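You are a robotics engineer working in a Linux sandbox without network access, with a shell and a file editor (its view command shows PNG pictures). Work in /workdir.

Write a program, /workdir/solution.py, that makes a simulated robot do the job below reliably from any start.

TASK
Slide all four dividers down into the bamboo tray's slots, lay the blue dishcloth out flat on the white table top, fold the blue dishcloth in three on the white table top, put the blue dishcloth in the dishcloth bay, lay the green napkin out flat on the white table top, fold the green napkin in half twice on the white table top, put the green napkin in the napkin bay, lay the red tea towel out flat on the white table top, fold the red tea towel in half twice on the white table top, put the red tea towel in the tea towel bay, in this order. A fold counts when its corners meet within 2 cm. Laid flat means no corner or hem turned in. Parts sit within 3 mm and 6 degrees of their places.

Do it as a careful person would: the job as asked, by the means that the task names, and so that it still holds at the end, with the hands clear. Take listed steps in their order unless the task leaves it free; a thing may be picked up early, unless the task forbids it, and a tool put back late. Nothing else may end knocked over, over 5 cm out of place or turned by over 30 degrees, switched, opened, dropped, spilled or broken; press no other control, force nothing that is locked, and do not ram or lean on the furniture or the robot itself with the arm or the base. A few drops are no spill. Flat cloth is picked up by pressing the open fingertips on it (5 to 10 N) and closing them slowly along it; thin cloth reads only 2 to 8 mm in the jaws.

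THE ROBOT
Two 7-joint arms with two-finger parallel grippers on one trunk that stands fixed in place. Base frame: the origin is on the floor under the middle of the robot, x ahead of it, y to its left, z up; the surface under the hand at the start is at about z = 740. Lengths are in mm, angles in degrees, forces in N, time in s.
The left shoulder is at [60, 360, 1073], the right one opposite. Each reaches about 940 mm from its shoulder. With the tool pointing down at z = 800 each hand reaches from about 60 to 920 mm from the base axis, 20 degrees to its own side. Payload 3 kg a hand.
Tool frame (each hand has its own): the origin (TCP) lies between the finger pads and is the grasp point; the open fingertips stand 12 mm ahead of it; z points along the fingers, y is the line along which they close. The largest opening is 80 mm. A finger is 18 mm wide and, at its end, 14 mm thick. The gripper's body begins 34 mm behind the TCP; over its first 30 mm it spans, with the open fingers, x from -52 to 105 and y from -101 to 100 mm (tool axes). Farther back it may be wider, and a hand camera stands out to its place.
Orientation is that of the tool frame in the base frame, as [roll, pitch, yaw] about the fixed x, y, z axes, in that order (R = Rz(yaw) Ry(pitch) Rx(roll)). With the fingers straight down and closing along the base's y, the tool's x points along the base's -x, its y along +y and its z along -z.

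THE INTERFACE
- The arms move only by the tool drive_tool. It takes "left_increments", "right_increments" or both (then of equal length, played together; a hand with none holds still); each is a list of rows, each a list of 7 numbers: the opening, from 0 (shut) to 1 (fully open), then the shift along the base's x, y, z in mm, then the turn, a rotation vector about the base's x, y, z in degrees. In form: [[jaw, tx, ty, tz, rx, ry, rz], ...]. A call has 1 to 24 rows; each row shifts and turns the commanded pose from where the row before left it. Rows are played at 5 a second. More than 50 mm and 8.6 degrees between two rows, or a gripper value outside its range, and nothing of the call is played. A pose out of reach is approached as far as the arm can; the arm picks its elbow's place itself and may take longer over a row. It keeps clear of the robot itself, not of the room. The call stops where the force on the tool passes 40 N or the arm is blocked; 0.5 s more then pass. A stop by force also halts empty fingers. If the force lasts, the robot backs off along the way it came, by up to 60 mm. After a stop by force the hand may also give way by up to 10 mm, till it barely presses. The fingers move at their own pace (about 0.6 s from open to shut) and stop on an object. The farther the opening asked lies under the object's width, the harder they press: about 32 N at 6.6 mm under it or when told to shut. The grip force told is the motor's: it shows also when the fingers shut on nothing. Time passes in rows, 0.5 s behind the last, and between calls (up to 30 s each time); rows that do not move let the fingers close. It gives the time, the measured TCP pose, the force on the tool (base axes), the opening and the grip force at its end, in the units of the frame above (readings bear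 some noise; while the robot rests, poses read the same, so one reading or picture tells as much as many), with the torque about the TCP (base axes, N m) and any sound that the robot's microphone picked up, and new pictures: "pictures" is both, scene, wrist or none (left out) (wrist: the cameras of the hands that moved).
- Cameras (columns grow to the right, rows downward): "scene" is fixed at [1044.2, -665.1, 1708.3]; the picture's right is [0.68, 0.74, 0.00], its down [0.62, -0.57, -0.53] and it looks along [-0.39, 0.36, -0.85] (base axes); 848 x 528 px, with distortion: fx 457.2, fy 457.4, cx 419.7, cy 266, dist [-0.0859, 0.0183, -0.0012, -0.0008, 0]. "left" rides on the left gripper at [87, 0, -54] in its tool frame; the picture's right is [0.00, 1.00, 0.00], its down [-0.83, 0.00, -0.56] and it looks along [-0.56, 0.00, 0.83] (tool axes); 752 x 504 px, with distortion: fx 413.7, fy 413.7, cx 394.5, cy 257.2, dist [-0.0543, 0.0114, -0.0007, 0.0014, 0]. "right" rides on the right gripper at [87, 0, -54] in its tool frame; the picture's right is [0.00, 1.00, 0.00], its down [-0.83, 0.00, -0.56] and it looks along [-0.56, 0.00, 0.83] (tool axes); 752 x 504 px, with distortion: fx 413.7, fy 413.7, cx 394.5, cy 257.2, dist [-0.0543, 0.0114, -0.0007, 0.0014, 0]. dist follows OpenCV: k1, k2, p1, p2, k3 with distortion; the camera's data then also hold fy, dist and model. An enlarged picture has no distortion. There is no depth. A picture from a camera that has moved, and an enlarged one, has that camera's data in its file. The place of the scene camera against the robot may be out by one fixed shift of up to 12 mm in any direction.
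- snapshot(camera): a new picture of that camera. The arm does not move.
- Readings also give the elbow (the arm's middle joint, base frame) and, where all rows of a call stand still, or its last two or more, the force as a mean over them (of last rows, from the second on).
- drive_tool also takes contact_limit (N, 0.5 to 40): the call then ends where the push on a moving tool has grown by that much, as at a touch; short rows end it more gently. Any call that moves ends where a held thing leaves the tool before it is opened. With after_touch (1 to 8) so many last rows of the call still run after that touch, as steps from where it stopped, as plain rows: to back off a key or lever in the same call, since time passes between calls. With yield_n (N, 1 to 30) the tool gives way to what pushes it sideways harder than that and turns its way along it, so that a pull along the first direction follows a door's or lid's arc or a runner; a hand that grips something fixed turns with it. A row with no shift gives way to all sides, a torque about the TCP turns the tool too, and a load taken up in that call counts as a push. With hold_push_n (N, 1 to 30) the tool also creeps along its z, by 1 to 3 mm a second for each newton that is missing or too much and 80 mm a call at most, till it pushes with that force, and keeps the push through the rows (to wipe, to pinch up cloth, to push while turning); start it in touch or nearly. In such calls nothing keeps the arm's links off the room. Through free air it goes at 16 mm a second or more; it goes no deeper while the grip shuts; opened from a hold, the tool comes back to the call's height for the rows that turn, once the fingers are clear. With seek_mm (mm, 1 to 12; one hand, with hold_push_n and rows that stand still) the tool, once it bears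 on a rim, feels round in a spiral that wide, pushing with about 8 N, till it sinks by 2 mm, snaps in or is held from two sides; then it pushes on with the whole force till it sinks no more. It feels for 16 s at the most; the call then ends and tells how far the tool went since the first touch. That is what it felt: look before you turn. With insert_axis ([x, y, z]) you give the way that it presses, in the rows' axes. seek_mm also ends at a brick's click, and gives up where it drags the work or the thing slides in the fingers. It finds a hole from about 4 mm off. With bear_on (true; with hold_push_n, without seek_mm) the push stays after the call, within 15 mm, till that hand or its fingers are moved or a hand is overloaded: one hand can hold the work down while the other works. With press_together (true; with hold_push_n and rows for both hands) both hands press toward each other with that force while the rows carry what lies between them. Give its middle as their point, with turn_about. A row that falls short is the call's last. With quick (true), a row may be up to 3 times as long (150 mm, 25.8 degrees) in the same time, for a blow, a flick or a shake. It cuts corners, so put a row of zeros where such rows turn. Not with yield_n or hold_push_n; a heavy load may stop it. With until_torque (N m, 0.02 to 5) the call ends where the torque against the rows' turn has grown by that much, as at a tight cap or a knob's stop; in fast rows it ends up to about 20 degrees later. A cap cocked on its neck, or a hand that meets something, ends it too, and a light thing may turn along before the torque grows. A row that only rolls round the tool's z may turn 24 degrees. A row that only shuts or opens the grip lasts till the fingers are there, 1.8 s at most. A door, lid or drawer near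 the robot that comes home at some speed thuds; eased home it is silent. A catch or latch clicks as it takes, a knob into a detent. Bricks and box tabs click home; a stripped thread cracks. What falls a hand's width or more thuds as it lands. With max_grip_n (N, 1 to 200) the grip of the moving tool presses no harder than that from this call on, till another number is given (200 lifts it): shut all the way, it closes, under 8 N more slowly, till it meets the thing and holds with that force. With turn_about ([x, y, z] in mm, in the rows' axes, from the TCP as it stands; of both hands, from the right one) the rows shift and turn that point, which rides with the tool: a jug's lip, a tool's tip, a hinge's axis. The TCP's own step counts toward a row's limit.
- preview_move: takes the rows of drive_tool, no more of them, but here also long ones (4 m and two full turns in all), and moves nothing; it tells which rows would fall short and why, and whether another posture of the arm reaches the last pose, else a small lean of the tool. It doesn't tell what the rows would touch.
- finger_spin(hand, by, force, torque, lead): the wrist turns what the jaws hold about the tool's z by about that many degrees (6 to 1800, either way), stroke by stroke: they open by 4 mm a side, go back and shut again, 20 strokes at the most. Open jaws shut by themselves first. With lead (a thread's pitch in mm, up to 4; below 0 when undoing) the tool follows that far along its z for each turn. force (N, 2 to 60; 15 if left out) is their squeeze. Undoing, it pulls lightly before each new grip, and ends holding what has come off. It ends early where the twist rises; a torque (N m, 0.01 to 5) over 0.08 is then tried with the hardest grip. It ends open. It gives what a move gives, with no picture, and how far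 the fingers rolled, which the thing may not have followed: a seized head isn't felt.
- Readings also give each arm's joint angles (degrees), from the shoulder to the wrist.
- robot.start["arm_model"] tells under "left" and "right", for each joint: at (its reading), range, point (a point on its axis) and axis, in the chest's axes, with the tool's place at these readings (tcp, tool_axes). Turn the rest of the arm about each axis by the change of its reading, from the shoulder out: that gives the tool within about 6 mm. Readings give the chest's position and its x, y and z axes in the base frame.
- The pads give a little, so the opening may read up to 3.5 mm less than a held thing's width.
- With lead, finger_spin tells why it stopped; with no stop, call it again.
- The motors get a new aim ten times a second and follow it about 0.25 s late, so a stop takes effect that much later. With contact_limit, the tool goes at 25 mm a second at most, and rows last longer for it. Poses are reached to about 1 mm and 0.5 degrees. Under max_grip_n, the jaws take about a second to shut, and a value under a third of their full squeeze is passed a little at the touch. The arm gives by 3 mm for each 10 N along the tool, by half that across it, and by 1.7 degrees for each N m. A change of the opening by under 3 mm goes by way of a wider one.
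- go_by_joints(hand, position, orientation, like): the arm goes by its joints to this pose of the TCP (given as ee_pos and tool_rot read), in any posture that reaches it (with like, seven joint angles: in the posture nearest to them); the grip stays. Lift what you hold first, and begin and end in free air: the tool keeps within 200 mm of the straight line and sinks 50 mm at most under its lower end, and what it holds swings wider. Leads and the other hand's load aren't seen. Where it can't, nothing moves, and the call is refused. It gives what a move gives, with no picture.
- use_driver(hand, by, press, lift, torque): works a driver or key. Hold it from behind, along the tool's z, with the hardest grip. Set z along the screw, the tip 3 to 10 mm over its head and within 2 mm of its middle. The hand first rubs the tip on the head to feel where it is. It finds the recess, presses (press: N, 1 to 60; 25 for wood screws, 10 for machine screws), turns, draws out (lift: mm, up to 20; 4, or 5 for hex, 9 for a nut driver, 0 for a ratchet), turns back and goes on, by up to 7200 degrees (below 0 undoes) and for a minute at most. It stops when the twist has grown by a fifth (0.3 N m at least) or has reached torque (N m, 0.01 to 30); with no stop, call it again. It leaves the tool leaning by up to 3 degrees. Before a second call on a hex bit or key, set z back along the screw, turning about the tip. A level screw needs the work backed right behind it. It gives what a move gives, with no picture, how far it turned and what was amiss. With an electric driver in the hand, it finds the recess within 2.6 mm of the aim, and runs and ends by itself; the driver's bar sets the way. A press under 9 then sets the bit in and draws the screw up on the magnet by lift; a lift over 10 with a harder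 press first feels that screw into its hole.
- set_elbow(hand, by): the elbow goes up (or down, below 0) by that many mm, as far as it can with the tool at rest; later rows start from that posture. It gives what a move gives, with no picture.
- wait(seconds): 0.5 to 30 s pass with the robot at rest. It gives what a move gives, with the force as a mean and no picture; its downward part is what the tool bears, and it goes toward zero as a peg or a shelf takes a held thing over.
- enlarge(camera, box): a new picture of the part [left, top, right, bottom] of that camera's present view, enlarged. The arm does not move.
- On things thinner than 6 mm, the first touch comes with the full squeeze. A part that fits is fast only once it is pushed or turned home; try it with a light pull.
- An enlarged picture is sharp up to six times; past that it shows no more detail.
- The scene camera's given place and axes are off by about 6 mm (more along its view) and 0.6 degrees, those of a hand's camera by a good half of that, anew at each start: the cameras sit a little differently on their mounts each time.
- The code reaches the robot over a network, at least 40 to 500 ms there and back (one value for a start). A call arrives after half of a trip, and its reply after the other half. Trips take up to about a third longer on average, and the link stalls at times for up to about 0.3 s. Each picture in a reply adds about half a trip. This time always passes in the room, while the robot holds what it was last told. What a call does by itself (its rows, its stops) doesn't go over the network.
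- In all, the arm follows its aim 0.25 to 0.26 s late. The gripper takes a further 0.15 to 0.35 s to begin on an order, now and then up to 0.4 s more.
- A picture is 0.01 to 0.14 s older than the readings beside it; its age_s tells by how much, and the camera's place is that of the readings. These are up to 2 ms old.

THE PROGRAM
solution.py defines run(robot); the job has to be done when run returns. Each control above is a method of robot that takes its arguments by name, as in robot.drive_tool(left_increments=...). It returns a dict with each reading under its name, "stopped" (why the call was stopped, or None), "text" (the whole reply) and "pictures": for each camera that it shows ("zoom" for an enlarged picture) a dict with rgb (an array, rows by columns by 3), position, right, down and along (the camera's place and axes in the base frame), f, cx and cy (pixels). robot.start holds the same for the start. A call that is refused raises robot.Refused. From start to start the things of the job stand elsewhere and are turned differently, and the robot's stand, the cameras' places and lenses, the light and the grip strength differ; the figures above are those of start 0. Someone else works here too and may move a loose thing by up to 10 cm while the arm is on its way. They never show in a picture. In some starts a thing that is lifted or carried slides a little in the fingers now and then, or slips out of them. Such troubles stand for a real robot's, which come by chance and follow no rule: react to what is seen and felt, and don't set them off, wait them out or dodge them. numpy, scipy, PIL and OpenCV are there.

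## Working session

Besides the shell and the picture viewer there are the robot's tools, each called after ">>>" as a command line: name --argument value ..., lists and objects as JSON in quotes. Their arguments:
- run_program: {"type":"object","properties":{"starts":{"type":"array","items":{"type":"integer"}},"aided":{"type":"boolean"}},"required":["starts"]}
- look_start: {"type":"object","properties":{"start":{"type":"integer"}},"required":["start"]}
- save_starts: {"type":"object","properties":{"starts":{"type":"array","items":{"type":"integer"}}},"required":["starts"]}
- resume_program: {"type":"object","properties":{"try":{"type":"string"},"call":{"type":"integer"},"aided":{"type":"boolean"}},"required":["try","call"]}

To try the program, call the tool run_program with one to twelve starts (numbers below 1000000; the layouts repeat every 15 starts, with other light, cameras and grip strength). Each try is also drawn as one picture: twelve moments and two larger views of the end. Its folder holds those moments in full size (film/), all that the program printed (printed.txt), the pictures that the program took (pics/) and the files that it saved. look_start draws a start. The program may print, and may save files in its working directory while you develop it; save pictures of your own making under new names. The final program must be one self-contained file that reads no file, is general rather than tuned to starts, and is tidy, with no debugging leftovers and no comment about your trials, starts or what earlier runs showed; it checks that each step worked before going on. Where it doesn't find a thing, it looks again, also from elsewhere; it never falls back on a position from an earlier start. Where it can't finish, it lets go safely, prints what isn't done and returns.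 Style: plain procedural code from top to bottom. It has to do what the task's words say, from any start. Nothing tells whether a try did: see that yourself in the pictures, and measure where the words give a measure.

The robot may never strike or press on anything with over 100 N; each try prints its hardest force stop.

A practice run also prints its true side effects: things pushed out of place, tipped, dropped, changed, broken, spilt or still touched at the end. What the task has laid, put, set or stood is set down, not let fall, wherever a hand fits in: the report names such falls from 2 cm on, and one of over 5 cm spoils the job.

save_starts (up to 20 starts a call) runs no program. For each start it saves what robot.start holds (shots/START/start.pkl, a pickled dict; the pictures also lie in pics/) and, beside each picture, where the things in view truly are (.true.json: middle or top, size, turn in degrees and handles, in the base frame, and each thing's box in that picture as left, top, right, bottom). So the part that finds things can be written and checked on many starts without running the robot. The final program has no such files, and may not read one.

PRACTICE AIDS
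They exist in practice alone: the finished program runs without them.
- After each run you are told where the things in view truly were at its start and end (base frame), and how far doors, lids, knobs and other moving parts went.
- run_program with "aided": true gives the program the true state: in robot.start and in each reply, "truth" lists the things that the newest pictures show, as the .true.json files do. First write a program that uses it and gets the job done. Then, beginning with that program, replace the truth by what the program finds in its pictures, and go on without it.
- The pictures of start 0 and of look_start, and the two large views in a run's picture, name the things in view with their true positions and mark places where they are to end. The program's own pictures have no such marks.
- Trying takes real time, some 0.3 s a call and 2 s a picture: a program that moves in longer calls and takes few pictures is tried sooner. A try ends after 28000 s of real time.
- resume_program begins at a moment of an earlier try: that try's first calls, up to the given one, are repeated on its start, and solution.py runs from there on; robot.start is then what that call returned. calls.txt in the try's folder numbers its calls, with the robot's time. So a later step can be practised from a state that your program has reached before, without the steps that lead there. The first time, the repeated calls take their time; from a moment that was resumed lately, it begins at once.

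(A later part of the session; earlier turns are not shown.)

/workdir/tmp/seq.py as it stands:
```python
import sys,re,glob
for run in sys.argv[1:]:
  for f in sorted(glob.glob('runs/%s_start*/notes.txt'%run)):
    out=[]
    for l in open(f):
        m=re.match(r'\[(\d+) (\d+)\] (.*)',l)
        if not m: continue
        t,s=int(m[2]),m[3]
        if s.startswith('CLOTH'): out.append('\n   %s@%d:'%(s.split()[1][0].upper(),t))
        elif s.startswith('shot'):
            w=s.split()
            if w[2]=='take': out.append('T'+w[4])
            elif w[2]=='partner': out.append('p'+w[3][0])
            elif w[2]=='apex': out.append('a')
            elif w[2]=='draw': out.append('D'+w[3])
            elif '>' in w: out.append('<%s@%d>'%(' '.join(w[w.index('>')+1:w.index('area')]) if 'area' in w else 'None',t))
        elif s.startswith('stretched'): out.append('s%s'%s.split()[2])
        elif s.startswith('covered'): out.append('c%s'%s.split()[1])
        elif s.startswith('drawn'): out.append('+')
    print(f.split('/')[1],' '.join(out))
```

>>> run_program --starts '[156,157,158,159,160,161,162,163,164,165,166,167]' --aided true

```text
start 156: the program ran to its end; ended at 406 s after 147 calls; force stops 3, the hardest at 40 N; side effects: wl napkin is still touched; picture: runs/037_start156/film.png
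truly, at the start (base frame, mm): tray divider middle [546.0, -111.0, 760.0], turned -90.0 degrees; tray divider middle [592.0, -90.0, 760.0], turned -86.0 degrees; tray divider middle [672.0, -117.0, 760.0], turned 106.0 degrees; tray divider middle [787.0, -122.0, 760.0], turned 94.0 degrees; blue dishcloth middle [570.0, 202.0, 756.0]; white table top top [820.0, -100.0, 740.0], turned -90.0 degrees; dishcloth bay top [575.0, -455.0, 745.0], turned -90.0 degrees; green napkin middle [791.0, 194.0, 757.0]; napkin bay top [725.0, -455.0, 745.0], turned -90.0 degrees; red tea towel middle [682.0, 435.0, 761.0]; tea towel bay top [902.0, -455.0, 745.0], turned -90.0 degrees; bamboo drawer tray middle [752.0, -455.0, 763.0], turned -90.0 degrees
truly, at the end (base frame, mm): tray divider middle [557.0, -670.0, 760.0], turned 179.0 degrees; tray divider middle [569.0, -642.0, 746.0], turned 179.0 degrees; tray divider middle [579.0, -641.0, 758.0], turned 0.0 degrees; tray divider middle [593.0, -741.0, 746.0], turned 9.0 degrees; blue dishcloth middle [568.0, -707.0, 783.0]; white table top top [820.0, -100.0, 740.0], turned -90.0 degrees; dishcloth bay top [576.0, -455.0, 745.0], turned -90.0 degrees; green napkin middle [688.0, -8.0, 754.0]; napkin bay top [726.0, -455.0, 745.0], turned -90.0 degrees; red tea towel middle [682.0, 435.0, 761.0]; tea towel bay top [902.0, -455.0, 745.0], turned -90.0 degrees; bamboo drawer tray middle [752.0, -455.0, 763.0], turned -90.0 degrees

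start 157: the program ran to its end; ended at 401 s after 149 calls; force stops 2, the hardest at 40 N; side effects: wl towel is still touched; picture: runs/037_start157/film.png
truly, at the start (base frame, mm): tray divider middle [542.0, -163.0, 760.0], turned -100.0 degrees; tray divider middle [637.0, -81.0, 760.0], turned -93.0 degrees; tray divider middle [835.0, -141.0, 760.0], turned -89.0 degrees; tray divider middle [715.0, -115.0, 760.0], turned -91.0 degrees; blue dishcloth middle [554.0, 134.0, 755.0]; white table top top [820.0, -150.0, 740.0], turned -90.0 degrees; dishcloth bay top [575.0, -505.0, 745.0], turned -90.0 degrees; green napkin middle [803.0, 166.0, 759.0]; napkin bay top [725.0, -505.0, 745.0], turned -90.0 degrees; red tea towel middle [648.0, 387.0, 761.0]; tea towel bay top [902.0, -505.0, 745.0], turned -90.0 degrees; bamboo drawer tray middle [752.0, -505.0, 763.0], turned -90.0 degrees
truly, at the end (base frame, mm): tray divider middle [556.0, -695.0, 746.0], turned -179.0 degrees; tray divider middle [553.0, -759.0, 746.0], turned -178.0 degrees; tray divider middle [580.0, -692.0, 758.0], turned 178.0 degrees; tray divider middle [576.0, -834.0, 746.0], turned -178.0 degrees; blue dishcloth middle [551.0, -769.0, 776.0]; white table top top [820.0, -150.0, 740.0], turned -90.0 degrees; dishcloth bay top [575.0, -505.0, 745.0], turned -90.0 degrees; green napkin middle [589.0, -184.0, 747.0]; napkin bay top [725.0, -505.0, 745.0], turned -90.0 degrees; red tea towel middle [665.0, 66.0, 753.0]; tea towel bay top [902.0, -505.0, 745.0], turned -90.0 degrees; bamboo drawer tray middle [752.0, -505.0, 763.0], turned -90.0 degrees

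start 158: the program ran to its end; ended at 400 s after 147 calls; force stops 3, the hardest at 40 N; side effects: wl napkin is still touched; picture: runs/037_start158/film.png
truly, at the start (base frame, mm): tray divider middle [537.0, -195.0, 760.0], turned -102.0 degrees; tray divider middle [627.0, -202.0, 760.0], turned -96.0 degrees; tray divider middle [675.0, -210.0, 760.0], turned -90.0 degrees; tray divider middle [869.0, -225.0, 760.0], turned -109.0 degrees; blue dishcloth middle [570.0, 102.0, 756.0]; white table top top [820.0, -200.0, 740.0], turned -90.0 degrees; dishcloth bay top [575.0, -555.0, 745.0], turned -90.0 degrees; green napkin middle [791.0, 94.0, 757.0]; napkin bay top [725.0, -555.0, 745.0], turned -90.0 degrees; red tea towel middle [736.0, 334.0, 761.0]; tea towel bay top [902.0, -555.0, 745.0], turned -90.0 degrees; bamboo drawer tray middle [752.0, -555.0, 763.0], turned -90.0 degrees
truly, at the end (base frame, mm): tray divider middle [557.0, -747.0, 746.0], turned 175.0 degrees; tray divider middle [558.0, -775.0, 760.0], turned -178.0 degrees; tray divider middle [582.0, -742.0, 758.0], turned 178.0 degrees; tray divider middle [586.0, -817.0, 746.0], turned -175.0 degrees; blue dishcloth middle [564.0, -816.0, 781.0]; white table top top [820.0, -200.0, 740.0], turned -90.0 degrees; dishcloth bay top [576.0, -554.0, 745.0], turned -90.0 degrees; green napkin middle [667.0, -26.0, 757.0]; napkin bay top [726.0, -555.0, 745.0], turned -90.0 degrees; red tea towel middle [736.0, 334.0, 761.0]; tea towel bay top [902.0, -555.0, 745.0], turned -90.0 degrees

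start 159: the program ran to its end; ended at 402 s after 151 calls; force stops 2, the hardest at 40 N; side effects: wl towel is still touched; picture: runs/037_start159/film.png
truly, at the start (base frame, mm): tray divider middle [658.0, -6.0, 760.0], turned 97.0 degrees; tray divider middle [600.0, -85.0, 760.0], turned -89.0 degrees; tray divider middle [865.0, -127.0, 760.0], turned 106.0 degrees; tray divider middle [730.0, -85.0, 760.0], turned -93.0 degrees; blue dishcloth middle [555.0, 194.0, 754.0]; white table top top [820.0, -100.0, 740.0], turned -90.0 degrees; dishcloth bay top [575.0, -455.0, 745.0], turned -90.0 degrees; green napkin middle [791.0, 194.0, 757.0]; napkin bay top [725.0, -455.0, 745.0], turned -90.0 degrees; red tea towel middle [705.0, 430.0, 760.0]; tea towel bay top [902.0, -455.0, 745.0], turned -90.0 degrees; bamboo drawer tray middle [752.0, -455.0, 763.0], turned -90.0 degrees
truly, at the end (base frame, mm): tray divider middle [561.0, -646.0, 760.0], turned 0.0 degrees; tray divider middle [566.0, -664.0, 760.0], turned -180.0 degrees; tray divider middle [579.0, -721.0, 758.0], turned -6.0 degrees; tray divider middle [597.0, -739.0, 746.0], turned 163.0 degrees; blue dishcloth middle [554.0, -713.0, 788.0]; white table top top [820.0, -100.0, 740.0], turned -90.0 degrees; dishcloth bay top [575.0, -455.0, 745.0], turned -90.0 degrees; green napkin middle [677.0, 446.0, 758.0]; napkin bay top [725.0, -455.0, 745.0], turned -90.0 degrees; red tea towel middle [519.0, 26.0, 729.0]; tea towel bay top [902.0, -455.0, 745.0], turned -90.0 degrees; bamboo drawer tray middle [752.0, -455.0, 763.0], turned -90.0 degrees

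start 160: the program ran to its end; ended at 401 s after 153 calls; force stops 3, the hardest at 40 N; side effects: wl napkin is still touched; picture: runs/037_start160/film.png
truly, at the start (base frame, mm): tray divider middle [531.0, -115.0, 760.0], turned 73.0 degrees; tray divider middle [626.0, -103.0, 760.0], turned -93.0 degrees; tray divider middle [681.0, -104.0, 760.0], turned -89.0 degrees; tray divider middle [745.0, -119.0, 760.0], turned 98.0 degrees; blue dishcloth middle [570.0, 202.0, 756.0]; white table top top [820.0, -100.0, 740.0], turned -90.0 degrees; dishcloth bay top [575.0, -455.0, 745.0], turned -90.0 degrees; green napkin middle [803.0, 169.0, 753.0]; napkin bay top [725.0, -455.0, 745.0], turned -90.0 degrees; red tea towel middle [734.0, 408.0, 758.0]; tea towel bay top [902.0, -455.0, 745.0], turned -90.0 degrees; bamboo drawer tray middle [752.0, -455.0, 763.0], turned -90.0 degrees
truly, at the end (base frame, mm): tray divider middle [558.0, -687.0, 746.0], turned -1.0 degrees; tray divider middle [567.0, -650.0, 752.0], turned 179.0 degrees; tray divider middle [579.0, -633.0, 759.0], turned 180.0 degrees; tray divider middle [562.0, -628.0, 783.0], turned 0.0 degrees; blue dishcloth middle [574.0, -715.0, 777.0]; white table top top [820.0, -100.0, 740.0], turned -90.0 degrees; dishcloth bay top [576.0, -455.0, 745.0], turned -90.0 degrees; green napkin middle [624.0, 37.0, 744.0]; napkin bay top [726.0, -455.0, 745.0], turned -90.0 degrees; red tea towel middle [658.0, 479.0, 758.0]; tea towel bay top [902.0, -455.0, 745.0], turned -90.0 degrees; bamboo drawer tray middle [752.0, -455.0, 763.0], turned -90.0 degrees

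start 161: the program ran to its end; ended at 403 s after 159 calls; force stops 7, the hardest at 45 N; side effects: wl towel is still touched; picture: runs/037_start161/film.png
truly, at the start (base frame, mm): tray divider middle [757.0, -124.0, 760.0], turned -69.0 degrees; tray divider middle [559.0, -124.0, 760.0], turned 106.0 degrees; tray divider middle [675.0, -110.0, 760.0], turned -90.0 degrees; tray divider middle [643.0, -96.0, 760.0], turned -91.0 degrees; blue dishcloth middle [570.0, 202.0, 756.0]; white table top top [820.0, -100.0, 740.0], turned -90.0 degrees; dishcloth bay top [575.0, -455.0, 745.0], turned -90.0 degrees; green napkin middle [791.0, 194.0, 757.0]; napkin bay top [725.0, -455.0, 745.0], turned -90.0 degrees; red tea towel middle [743.0, 432.0, 761.0]; tea towel bay top [902.0, -455.0, 745.0], turned -90.0 degrees
truly, at the end (base frame, mm): tray divider middle [559.0, -664.0, 772.0], turned 180.0 degrees; tray divider middle [567.0, -681.0, 746.0], turned -7.0 degrees; tray divider middle [569.0, -635.0, 765.0], turned 179.0 degrees; tray divider middle [576.0, -637.0, 753.0], turned -179.0 degrees; blue dishcloth middle [550.0, -727.0, 767.0]; white table top top [820.0, -100.0, 740.0], turned -90.0 degrees; dishcloth bay top [576.0, -455.0, 745.0], turned -90.0 degrees; green napkin middle [676.0, 486.0, 757.0]; napkin bay top [726.0, -455.0, 745.0], turned -90.0 degrees; red tea towel middle [732.0, 50.0, 749.0]; tea towel bay top [902.0, -455.0, 745.0], turned -90.0 degrees; bamboo drawer tray middle [752.0, -455.0, 763.0], turned -90.0 degrees

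start 162: the program ran to its end; ended at 18 s after 8 calls; force stops 0; side effects: none; picture: runs/037_start162/film.png
truly, at the start (base frame, mm): tray divider middle [561.0, -186.0, 760.0], turned -83.0 degrees; tray divider middle [617.0, -148.0, 760.0], turned -91.0 degrees; tray divider middle [664.0, -155.0, 760.0], turned -95.0 degrees; tray divider middle [851.0, -221.0, 760.0], turned -108.0 degrees; blue dishcloth middle [554.0, 93.0, 755.0]; white table top top [820.0, -200.0, 740.0], turned -90.0 degrees; dishcloth bay top [575.0, -555.0, 745.0], turned -90.0 degrees; green napkin middle [811.0, 87.0, 756.0]; napkin bay top [725.0, -555.0, 745.0], turned -90.0 degrees; red tea towel middle [661.0, 354.0, 760.0]; tea towel bay top [902.0, -555.0, 745.0], turned -90.0 degrees; bamboo drawer tray middle [752.0, -555.0, 763.0], turned -90.0 degrees
truly, at the end (base frame, mm): tray divider middle [561.0, -186.0, 760.0], turned -83.0 degrees; tray divider middle [617.0, -148.0, 760.0], turned -91.0 degrees; tray divider middle [664.0, -155.0, 760.0], turned -95.0 degrees; tray divider middle [851.0, -221.0, 760.0], turned -108.0 degrees; blue dishcloth middle [554.0, 93.0, 755.0]; white table top top [820.0, -200.0, 740.0], turned -90.0 degrees; dishcloth bay top [575.0, -555.0, 745.0], turned -90.0 degrees; green napkin middle [811.0, 87.0, 756.0]; napkin bay top [725.0, -555.0, 745.0], turned -90.0 degrees; red tea towel middle [661.0, 354.0, 760.0]; tea towel bay top [902.0, -555.0, 745.0], turned -90.0 degrees; bamboo drawer tray middle [752.0, -555.0, 763.0], turned -90.0 degrees

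start 163: the program ran to its end; ended at 312 s after 129 calls; force stops 1, the hardest at 40 N; side effects: wl divider2 on the floor; picture: runs/037_start163/film.png
truly, at the start (base frame, mm): tray divider middle [510.0, -120.0, 760.0], turned -90.0 degrees; tray divider middle [598.0, -109.0, 760.0], turned 68.0 degrees; tray divider middle [475.0, -126.0, 760.0], turned -92.0 degrees; tray divider middle [700.0, -131.0, 760.0], turned -91.0 degrees; blue dishcloth middle [585.0, 197.0, 755.0]; white table top top [820.0, -100.0, 740.0], turned -90.0 degrees; dishcloth bay top [575.0, -455.0, 745.0], turned -90.0 degrees; green napkin middle [835.0, 185.0, 758.0]; napkin bay top [725.0, -455.0, 745.0], turned -90.0 degrees; red tea towel middle [695.0, 436.0, 759.0]; tea towel bay top [902.0, -455.0, 745.0], turned -90.0 degrees
truly, at the end (base frame, mm): tray divider middle [556.0, -569.0, 751.0], turned -179.0 degrees; tray divider middle [570.0, -652.0, 760.0], turned 0.0 degrees; tray divider middle [596.0, -636.0, 760.0], turned 180.0 degrees; blue dishcloth middle [572.0, -706.0, 771.0]; white table top top [820.0, -100.0, 740.0], turned -90.0 degrees; dishcloth bay top [575.0, -455.0, 745.0], turned -90.0 degrees; green napkin middle [660.0, 461.0, 756.0]; napkin bay top [725.0, -455.0, 745.0], turned -90.0 degrees; red tea towel middle [679.0, 42.0, 749.0]; tea towel bay top [902.0, -455.0, 745.0], turned -90.0 degrees; bamboo drawer tray middle [752.0, -455.0, 763.0], turned -90.0 degrees

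start 164: the program ran to its end; ended at 406 s after 153 calls; force stops 4, the hardest at 53 N; side effects: wl napkin is still touched; picture: runs/037_start164/film.png
truly, at the start (base frame, mm): tray divider middle [502.0, -123.0, 760.0], turned -88.0 degrees; tray divider middle [639.0, -80.0, 760.0], turned -67.0 degrees; tray divider middle [867.0, -73.0, 760.0], turned -89.0 degrees; tray divider middle [770.0, -101.0, 760.0], turned -83.0 degrees; blue dishcloth middle [570.0, 202.0, 756.0]; white table top top [820.0, -100.0, 740.0], turned -90.0 degrees; dishcloth bay top [575.0, -455.0, 745.0], turned -90.0 degrees; green napkin middle [816.0, 187.0, 756.0]; napkin bay top [725.0, -455.0, 745.0], turned -90.0 degrees; red tea towel middle [675.0, 426.0, 759.0]; tea towel bay top [902.0, -455.0, 745.0], turned -90.0 degrees; bamboo drawer tray middle [752.0, -455.0, 763.0], turned -90.0 degrees
truly, at the end (base frame, mm): tray divider middle [558.0, -676.0, 746.0], turned -180.0 degrees; tray divider middle [571.0, -634.0, 746.0], turned -180.0 degrees; tray divider middle [882.0, -73.0, 746.0], turned -88.0 degrees; tray divider middle [592.0, -645.0, 758.0], turned -177.0 degrees; blue dishcloth middle [573.0, -718.0, 774.0]; white table top top [820.0, -100.0, 740.0], turned -90.0 degrees; dishcloth bay top [576.0, -455.0, 745.0], turned -90.0 degrees; green napkin middle [673.0, 19.0, 749.0]; napkin bay top [726.0, -455.0, 745.0], turned -90.0 degrees; red tea towel middle [675.0, 426.0, 759.0]; tea towel bay top [902.0, -455.0, 745.0], turned -90.0 degrees; bamboo drawer tray middle [752.0, -455.0, 763.0], turned -90.0 degrees

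start 165: the program ran to its end; ended at 402 s after 143 calls; force stops 1, the hardest at 40 N; side effects: wl towel is still touched; picture: runs/037_start165/film.png
truly, at the start (base frame, mm): tray divider middle [514.0, -163.0, 760.0], turned -85.0 degrees; tray divider middle [582.0, -229.0, 760.0], turned -83.0 degrees; tray divider middle [654.0, -225.0, 760.0], turned -91.0 degrees; tray divider middle [829.0, -235.0, 760.0], turned 128.0 degrees; blue dishcloth middle [560.0, 104.0, 755.0]; white table top top [820.0, -200.0, 740.0], turned -90.0 degrees; dishcloth bay top [575.0, -555.0, 745.0], turned -90.0 degrees; green napkin middle [815.0, 99.0, 756.0]; napkin bay top [725.0, -555.0, 745.0], turned -90.0 degrees; red tea towel middle [696.0, 326.0, 766.0]; tea towel bay top [902.0, -555.0, 745.0], turned -90.0 degrees; bamboo drawer tray middle [752.0, -555.0, 763.0], turned -90.0 degrees
truly, at the end (base frame, mm): tray divider middle [557.0, -811.0, 746.0], turned 179.0 degrees; tray divider middle [572.0, -777.0, 752.0], turned 179.0 degrees; tray divider middle [576.0, -733.0, 754.0], turned 180.0 degrees; tray divider middle [589.0, -741.0, 764.0], turned -1.0 degrees; blue dishcloth middle [574.0, -808.0, 779.0]; white table top top [820.0, -200.0, 740.0], turned -90.0 degrees; dishcloth bay top [576.0, -555.0, 745.0], turned -90.0 degrees; green napkin middle [625.0, 366.0, 761.0]; napkin bay top [726.0, -555.0, 745.0], turned -90.0 degrees; red tea towel middle [610.0, -73.0, 743.0]; tea towel bay top [902.0, -555.0, 745.0], turned -90.0 degrees; bamboo drawer tray middle [752.0, -555.0, 763.0], turned -90.0 degrees

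start 166: the program ran to its end; ended at 447 s after 151 calls; force stops 0; side effects: none; picture: runs/037_start166/film.png
truly, at the start (base frame, mm): tray divider middle [525.0, -196.0, 760.0], turned 85.0 degrees; tray divider middle [595.0, -228.0, 760.0], turned -86.0 degrees; tray divider middle [659.0, -128.0, 760.0], turned -90.0 degrees; tray divider middle [874.0, -220.0, 760.0], turned 86.0 degrees; blue dishcloth middle [569.0, 85.0, 755.0]; white table top top [820.0, -200.0, 740.0], turned -90.0 degrees; dishcloth bay top [575.0, -555.0, 745.0], turned -90.0 degrees; green napkin middle [833.0, 88.0, 758.0]; napkin bay top [725.0, -555.0, 745.0], turned -90.0 degrees; red tea towel middle [669.0, 342.0, 758.0]; tea towel bay top [902.0, -555.0, 745.0], turned -90.0 degrees; bamboo drawer tray middle [752.0, -555.0, 763.0], turned -90.0 degrees
truly, at the end (base frame, mm): tray divider middle [566.0, -773.0, 746.0], turned 0.0 degrees; tray divider middle [570.0, -746.0, 754.0], turned 180.0 degrees; tray divider middle [584.0, -719.0, 760.0], turned 180.0 degrees; tray divider middle [582.0, -731.0, 776.0], turned 0.0 degrees; blue dishcloth middle [548.0, -813.0, 772.0]; white table top top [820.0, -200.0, 740.0], turned -90.0 degrees; dishcloth bay top [576.0, -555.0, 745.0], turned -90.0 degrees; green napkin middle [606.0, -32.0, 745.0]; napkin bay top [726.0, -555.0, 745.0], turned -90.0 degrees; red tea towel middle [669.0, 342.0, 758.0]; tea towel bay top [902.0, -555.0, 745.0], turned -90.0 degrees

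start 167: the program ran to its end; ended at 400 s after 157 calls; force stops 0; side effects: wl towel is still touched; picture: runs/037_start167/film.png
truly, at the start (base frame, mm): tray divider middle [552.0, -233.0, 760.0], turned -100.0 degrees; tray divider middle [643.0, -226.0, 760.0], turned -91.0 degrees; tray divider middle [706.0, -232.0, 760.0], turned -77.0 degrees; tray divider middle [844.0, -189.0, 760.0], turned 68.0 degrees; blue dishcloth middle [557.0, 93.0, 754.0]; white table top top [820.0, -200.0, 740.0], turned -90.0 degrees; dishcloth bay top [575.0, -555.0, 745.0], turned -90.0 degrees; green napkin middle [814.0, 87.0, 755.0]; napkin bay top [725.0, -555.0, 745.0], turned -90.0 degrees; red tea towel middle [684.0, 306.0, 759.0]; tea towel bay top [902.0, -555.0, 745.0], turned -90.0 degrees
truly, at the end (base frame, mm): tray divider middle [555.0, -745.0, 746.0], turned 179.0 degrees; tray divider middle [578.0, -755.0, 772.0], turned 179.0 degrees; tray divider middle [592.0, -752.0, 813.0], turned 1.0 degrees; blue dishcloth middle [555.0, -823.0, 775.0]; white table top top [820.0, -200.0, 740.0], turned -90.0 degrees; green napkin middle [681.0, 219.0, 750.0]; napkin bay top [725.0, -555.0, 745.0], turned -90.0 degrees; red tea towel middle [680.0, -119.0, 756.0]; tea towel bay top [902.0, -555.0, 745.0], turned -90.0 degrees; bamboo drawer tray middle [752.0, -555.0, 763.0], turned -90.0 degrees
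```

```bash
cd /workdir && python3 tmp/seq.py 037; cat runs/037_start162/notes.txt | tail -30; cat runs/037_start162/printed.txt | tail
```

```text
037_start156 
   G@71: T0.32 pF s338 a a s187 c1.0 D0.70 + T0.97 s223 c1.0 D0.74 + T0.97 pF s269 pF s215 c0.63 pF
037_start157 
   R@74: T0.16 pF s236 c0.18 pT s430 a s306 c0.23 pT s424 a s188 c0.91 D0.56 + D0.71 + T0.71 pF
037_start158 
   G@77: T0.33 pF s330 a pF s269 pF s212 c0.42 pF s225 c0.35 pT s201 c0.32 pF s242 c0.16 pT
037_start159 
   R@71: T0.16 pF s383 pF s393 a s230 c0.99 D0.78 + T0.98 pF s436 a s321 c0.99 D0.63 + T0.93 s293 c1.0 D0.67
037_start160 
   G@77: T0.37 pF s335 a s176 c0.17 pF s335 a a a s184 c0.15 pF s197 c0.92 D0.65 + T0.82
037_start161 
   R@89: T0.20 pF s422 a s336 c0.85 D0.64 + T0.99 s335 c0.85 D0.63 + T0.87 pF s435 a s325 c0.11 pF s433
037_start162 
037_start163 
   R@84: T0.13 pF s434 a s206 c1.0 D0.84 + D1.02 + <flat@235> <folded once@258> <folded@309>
037_start164 
   G@83: T0.28 pF s334 a s178 c1.0 D0.76 + T1.00 s207 c1.0 D0.76 + T0.98 pF s314 a s196 c1.0 D0.70 + T0.96 pF
037_start165 
   R@77: T0.11 T0.11 pF s355 c0.33 pT s394 a s317 c0.42 pT pT s400 a s293 c1.0 D0.66 +
037_start166 
   G@79: T0.28 pF s243 c0.51 pT s202 c0.83 D0.61 + T1.02 s221 c1.0 D0.78 + T1.03 s198 c1.0 D0.83 + <flat@344> <folded once@377> <folded once@401> <crumpled@445>
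037_start167 
   R@69: T0.17 pF s233 c0.03 pT s427 a s181 c0.72 pT s396 a s311 c0.38 pT s339 c0.03 pF s379
[8 18] Traceback (most recent call last):
  File "solution.py", line 34, in run
    survey(); state['home'] = state['tray'].copy()
                              ~~~~~^^^^^^^^
KeyError: 'tray'
```

```bash
cd /workdir && cat exp12.py && cat dev.py && wc -l src/*.py
```

```text
import sys, time, os, traceback
sys.path.insert(0, '/workdir')
import dev, rs
dev.load_src(globals()); dev.hooks(globals())
plain_shot, plain_watch = shot, watch
class Done(Exception): pass
def one_wrist(tag, hand='right'):
    state['w'] = state.get('w', 0) + 1
    im = state['robot'].snapshot(camera=hand)['pictures'][hand]['rgb'][60:, 110:660, ::-1].copy()
    cv2.putText(im, '%s %s %.1f %.1f' % (state['k'], tag, opening('left'), opening('right')), (5, 40), 0, 0.8, (0, 0, 255), 2)
    cv2.imwrite('w%02d.png' % state['w'], im)
def watch(tag, half):
    if tag.startswith('ridge') or tag in ('shut', 'peeled', 'lifted', 'hung'): one_wrist(tag)
    if tag.startswith('ridge') and int(tag.split()[1]) > 50: plain_watch('lifted', 55)
    plain_watch(tag, half)
def shot(tag, outline, corners=(), marks=(), fold=False):
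    plain_shot(tag, outline, corners, marks, fold)
    if fold and outline is not None:
        if not tag.startswith('crumpled'):
            close_up(middle_of(outline), 0.62 * np.ptp(outline, axis=0).max() + 40, 't')
        if tag in ('folded once > crumpled', 'flat > crumpled'): raise Done()
        state['robot'].cap = max(state['robot'].cap, min(state['robot'].now + 60, 520)) if not tag.endswith(('crumpled', 'bay', 'folded')) else state['robot'].cap
plain_fits = fits_size
def fits_size(outline, width, length, slack):
    return plain_fits(outline, width, length, 2.2 if length > 2 * width - 5 else slack)
def run(robot):
    robot = dev.Logged(robot); begin(robot)
    k = state['k'] = int(os.getcwd().split('start')[-1])
    names = list(CLOTHS); order = [names[1 + k % 2], names[2 - k % 2]]
    state['watched'] = ('hung', 'lifted'); state['close ups'] = True
    state['by end'] = k % 12 in (1, 6, 10)
    state['lift'], state['tilt'] = ((60, 30), (75, 34), (60, 20))[k // 2 % 3]
    try:
        survey(); state['home'] = state['tray'].copy()
        dev.dump_dividers(globals())
        calibrate_left_camera()
        dev.bin_cloth(globals(), names[0])
        robot.cap = 400
        for j, name in enumerate(order):
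            if robot.now > 300 and j: break
            note('CLOTH', name)
            clear_work_area(order[j + 1:])
            try:
                note('RESULT', name, put_away(name))
            except Done:
                if robot.now < 280: dev.drop_cloth(globals(), name)
                else: break
    except dev.Cap:
        note('CAPPED')
    except Exception:
        note(traceback.format_exc())
"""Development helpers: loads the source parts into one namespace and logs the calls."""
import glob, time, json, os, pickle
import numpy as np, cv2
def load_src(ns, parts=None):
    for f in sorted(glob.glob('/workdir/src/*.py')):
        if parts is None or os.path.basename(f)[0] in parts:
            exec(compile(open(f).read(), f, 'exec'), ns)
class Logged:
    def __init__(s, robot):
        s.r = robot; s.start = robot.start; s.Refused = robot.Refused; s.t0 = time.time(); s.n = 0; s.now = 0; s.cap = 1e9
        s.log = open('calls.log', 'w'); s.truth = robot.start.get('truth')
    def __getattr__(s, name):
        def call(**kw):
            if s.now > s.cap: raise Cap()
            r = getattr(s.r, name)(**kw); s.n += 1; s.now = r.get('time') or s.now
            if r.get('truth'): s.truth = r['truth']
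            opts = {k: v for k, v in kw.items() if 'increments' not in k}
            hs = [h for h in ('left', 'right') if h + '_increments' in kw]
            nrows = len(kw[hs[0] + '_increments']) if hs else 0
            line = '%d real %.0f sim %s %s rows %d %s' % (s.n, time.time() - s.t0, r.get('time'), name, nrows, opts)
            for h in hs:
                line += ' | %s %s %s f %s w %s' % (h[0], r[h + '_ee_pos'], r[h + '_tool_rot'], r.get(h + '_mean force', r[h + '_force']), r[h + '_grip_width']) + ' j ' + str([round(a) for a in r[h + '_joint angles']])
            if hs:
                tail = r['text'].split('chest axes')[-1].split('\n', 1)
                if len(tail) > 1: line += ' || ' + tail[1].replace('\n', ' / ')[:170]
                odd = [l for l in r['text'].split('chest axes')[0].split('\n') if l and not l.startswith(('time', 'left_', 'right_', 'chest')) and 'joints allow' not in l]
                if odd: line += ' ## ' + ' / '.join(odd)[:250]
            s.log.write(line + '\n'); s.log.flush()
            return r
        return call
def things(truth, name): return [t for t in truth if t['name'] == name]
def load(f):
    c = json.load(open(f[:-4] + '.json'))
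    c = {k: (np.array(v) if isinstance(v, list) else v) for k, v in c.items()}
    c['rgb'] = cv2.imread(f)[..., ::-1].copy()
    return c
def top(ns, cam, box, z=742, step=1.0, grid=True):
    im = ns['sample'](cam['rgb'], ns['project'](cam, ns['plane_grid'](box, z, step)))[..., ::-1].copy()
    if grid:
        for x in range(int(np.ceil(box[0] / 50) * 50), int(box[1]), 50):
            r = int((x - box[0]) / step); cv2.putText(im, str(x), (0, r + 4), 0, 0.35, (0, 0, 255), 1)
            for y in range(int(np.ceil(box[2] / 50) * 50), int(box[3]), 50):
                c = int((y - box[2]) / step); cv2.drawMarker(im, (c, r), (0, 0, 0), cv2.MARKER_CROSS, 3)
        for y in range(int(np.ceil(box[2] / 50) * 50), int(box[3]), 50):
            cv2.putText(im, str(y), (int((y - box[2]) / step) - 10, 10), 0, 0.35, (0, 0, 255), 1)
    return im
def quiet(ns):
    """Send the program's prints to notes.txt."""
    import builtins
    f = open('notes.txt', 'w'); np.set_printoptions(precision=2, suppress=True, linewidth=200)
    def p(*a):
        r = ns['state'].get('robot'); builtins.print('[%s]' % getattr(r, 'n', ''), *a, file=f, flush=True)
    ns['print'] = p; cv2.setNumThreads(1)
def draw(ns, view, outline, corners=(), marks=(), text='', half=None):
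    c = (outline.min(0) + outline.max(0)) / 2; h = half or max(np.ptp(outline, axis=0).max() / 2 + 25, 130)
    box = (c[0] - h, c[0] + h, c[1] - h, c[1] + h); k = 2 * h / 460
    im = top(ns, view, box, 742, k)
    px = lambda p: (int((p[1] - box[2]) / k), int((p[0] - box[0]) / k))
    for p in outline[::3]: cv2.circle(im, px(p), 0, (0, 255, 255))
    for q in corners:
        if q['rating'] > 0.04:
            cv2.line(im, px(q['tip']), px(q['tip'] - 10 * ns['heading'](q['inward'])), (0, 0, 0), 1)
            cv2.putText(im, '%d/%d' % (q['rating'] * 100, q['angle']), px(q['tip'] - 14 * ns['heading'](q['inward']) - [0, 10, 0]), 0, 0.45, (160, 0, 160), 1)
    for p in marks: cv2.circle(im, px(p), 8, (0, 200, 255), 2)
    cv2.putText(im, text, (30, 30), 0, 0.55, (0, 0, 0), 2)
    return im[:460, :460]
class Cap(Exception): pass
def dump_dividers(ns):
    """Practice only: get the dividers out of the work area by the true state."""
    st, go, way, tool, at = ns['state'], ns['go'], ns['way'], ns['tool'], ns['at']
    y = st['tray'][1]
    for rep in range(3):
        ns['look']('right', (640, y + 330), 480, 90)
        ds = [d for d in things(st['robot'].truth, 'tray divider') if d['centre'][1] > y + 200 and d['centre'][2] > 700]
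        if not ds: break
        for d in sorted(ds, key=lambda d: d['centre'][0]):
            p = at(d['centre'], max(d['centre'][2] + 10, 754)); a = d['yaw'] % 180
            lean = next((l for l in range(0, 40, 2) if ns['reach_margin']('right', p, tool(a, l, a - 90)) > 0), 40)
            R = tool(a, lean, a - 90)
            go(way('right', p - 70 * R[:, 2], R, 44 if d['centre'][2] > 755 else 70, speed=600), way('right', p, speed=200), way('right', jaw=0))
            go(way('right', p + [-20, 0, 100], speed=300), way('right', [560 + 10 * ds.index(d), y - 200, 880], tool(0), speed=600), way('right', jaw=70))
def bin_cloth(ns, name, to=None):
    st, go, way, at = ns['state'], ns['go'], ns['way'], ns['at']
    t = things(st['robot'].start['truth'], name)[0]; p = at(t['centre'], 760)
    h = 'left' if to is not None else 'right'
    if h == 'right' and ns['reach_margin'](h, p, ns['DOWN']) < -30:
        bin_cloth(ns, name, np.array([620., 0, 0])); p = np.array([620., 0, 760])
    yaw = ns['tool'](-90 * ns['SIDE'][h])
    go(ns['both'](ns['carry'](h, p + [0, 0, 90], yaw, jaw=70, speed=500), ns['park'](ns['OTHER'][h])), ns['carry'](h, p + [0, 0, 6], yaw, speed=150), way(h, jaw=0))
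    to = np.array([560 + 170 * (name[0] == 'g'), st['tray'][1] - 255, 0]) if to is None else to
    go(ns['carry'](h, at(p, 990), yaw), ns['carry'](h, at(to, 990), yaw, speed=400), ns['carry'](h, at(to, 835), yaw), way(h, jaw=70), ns['carry'](h, at(to, 950), yaw, speed=400))
def sweep_dividers(ns):
    """Practice only: shove the dividers off the near edge, by the true state."""
    st, go, way, tool, at = ns['state'], ns['go'], ns['way'], ns['tool'], ns['at']
    y = st['tray'][1]
    ds = [d for d in things(st['robot'].start['truth'], 'tray divider')]
    for rep in range(3):
        if not ds: break
        d = max(ds, key=lambda d: d['centre'][0]); x = d['centre'][0] + abs(np.cos(np.radians(d['yaw']))) * 60 + 30
        yy = d['centre'][1] if rep else np.mean([e['centre'][1] for e in ds])
        R = ns['reaching']('right', np.array([x, yy, 775]), tool(0))
        go(way('right', [x, yy, 850], R, 80, speed=600), way('right', [x, yy, 772], speed=300), way('right', [min(x, 780), yy, 770], tool(0), speed=240), way('right', [435, yy, 770], speed=240), way('right', [435, yy, 900], speed=600))
        ns['look']('right', (640, y + 330), 480, 90)
        ds = [d for d in things(st['robot'].truth, 'tray divider') if d['centre'][1] > y + 190 and d['centre'][2] > 700]

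def resumed(ns, robot, edge=460, y=-505):
    robot = Logged(robot); ns['begin'](robot); st = ns['state']
    st.update(edge=edge, tray=np.array([752., y, 740, 0, 0, 0]), drop=5, n=0, k=0, bite=0, press=7, watch=lambda tag: None); st['way round'] = 1
    return robot
def zoom(ns, p, half=110):
    st = ns['state']; cam = st['scene']; c = ns['project'](cam, np.array(p, float))
    r = st['robot'].enlarge(camera='scene', box=[int(max(c[0] - half, 0)), int(max(c[1] - half * 0.62, 0)), int(min(c[0] + half, 848)), int(min(c[1] + half * 0.62, 528))])
    st['z'] = st.get('z', 0) + 1
    cv2.imwrite('z%02d.png' % st['z'], r['pictures']['zoom']['rgb'][..., ::-1])
def restore(ns, folder):
    """Practice only: the calibration that an earlier try printed."""
    import re
    st = ns['state']
    for line in open('/workdir/runs/%s/notes.txt' % folder):
        groups = [np.array(g.split(), float) for g in re.findall(r'\[([-0-9. e]+)\]', line)[1:]]
        if ' calibrated ' in line:
            st['tray'] = groups[0]; st['mount']['right'] = groups[1]; st['edge'] = float(line.split()[-1])
        elif re.match(r'\[\d+\] left \d+ \[', line): st['mount']['left'] = groups[0]

def hooks(ns, to_file=True):
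    """note, shot and watch for the development lines of src/."""
    import builtins
    st = ns['state']; f = open('notes.txt', 'w') if to_file else None
    np.set_printoptions(precision=1, suppress=True, linewidth=250, legacy='1.25'); cv2.setNumThreads(1)
    def tidy(a):
        if isinstance(a, (float, np.floating)): return round(float(a), 2)
        if isinstance(a, dict): return {k: tidy(v) for k, v in a.items()}
        if isinstance(a, (list, tuple)): return [tidy(v) for v in a]
        return a
    def note(*a):
        builtins.print('[%s %.0f]' % (getattr(st.get('robot'), 'n', ''), st['reply']['time']), *map(tidy, a), file=f, flush=True)
    plain = ns['view_of']
    def view_of(hand):
        st['view'] = plain(hand); return st['view']
    def shot(tag, outline, corners=(), marks=(), fold=False):
        if outline is None: return note('shot', tag, None)
        st['n'] = st.get('n', 0) + 1; q = ns['quadrangle_of'](outline)
        note('shot', st['n'], tag, 'area', round(ns['area_of'](outline)), 'at', q.mean(0)[:2], ns['side_lengths'](q), np.array(ns['departure'](outline, q)))
        if 'view' in st:
            cv2.imwrite('%s%02d.png' % ('f' if fold else 'r', st['n']), draw(ns, st['view'], outline, corners, marks, '%s %s' % (st.get('k', ''), tag), 110 if fold and np.ptp(outline, axis=0).max() < 205 else None))
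    def watch(tag, half):
        if tag not in st.get('watched', ()): return
        if 'scene' not in st: st['scene'] = st['robot'].snapshot(camera='scene')['pictures']['scene']
        hs = [h for h in ns['HANDS'] if ns['aim'](h)[2] < 5] or ns['HANDS']
        p = np.mean([ns['position'](h) for h in hs], 0); p[2] = (p[2] + 740) / 2
        zoom(ns, p, half); note('watch', tag, st['z'], [ns['opening'](h) for h in hs])
    def close_up(p, half, tag):
        hand = [h for h in ns['HANDS'] if h in st['reply'].get('pictures', {})]
        if 'view' not in st or not st.get('close ups'): return
        hand = min(ns['HANDS'], key=lambda h: np.linalg.norm(ns['position'](h) - st['view']['position']))
        c = ns['project'](st['view'], np.array(p, float)); c = np.clip(c, [half, half * 0.67], [752 - half, 504 - half * 0.67])
        r = st['robot'].enlarge(camera=hand, box=[int(c[0] - half), int(c[1] - half * 0.67), int(c[0] + half), int(c[1] + half * 0.67)])
        cv2.imwrite('c%02d%s.png' % (st['n'], tag), r['pictures']['zoom']['rgb'][..., ::-1])
    ns.update(close_up=close_up, flaw=lambda p: close_up(p, 70, 'w'))
    ns.update(note=note, print=note, view_of=view_of, shot=shot, watch=watch)

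def drop_cloth(ns, name):
    """Practice only: get a cloth out of the way, wherever it is."""
    st, go, way, at = ns['state'], ns['go'], ns['way'], ns['at']
    ns['set_down_cloth']()
    for _ in range(2):
        outline, _ = ns['see_cloth'](name, ns['work_place'](650), 520)
        if outline is None: return
        h = ns['take_heap'](outline, outline.mean(0))
        if h:
            p, R, _ = ns['aim'](h); to = np.array([330., 150 * ns['SIDE'][h], 0])
            go(ns['carry'](h, at(p, 960), R), ns['carry'](h, at(to, 960), R), way(h, at(to, 820)), way(h, jaw=70), way(h, at(to, 1000)))
            return
  187 src/a_motion.py
  118 src/b_camera.py
  240 src/c_wood.py
  386 src/d_dividers.py
  148 src/e_outline.py
  199 src/f_handling.py
  329 src/g_flatten.py
  313 src/h_folding.py
   35 src/i_run.py
 1955 total
```

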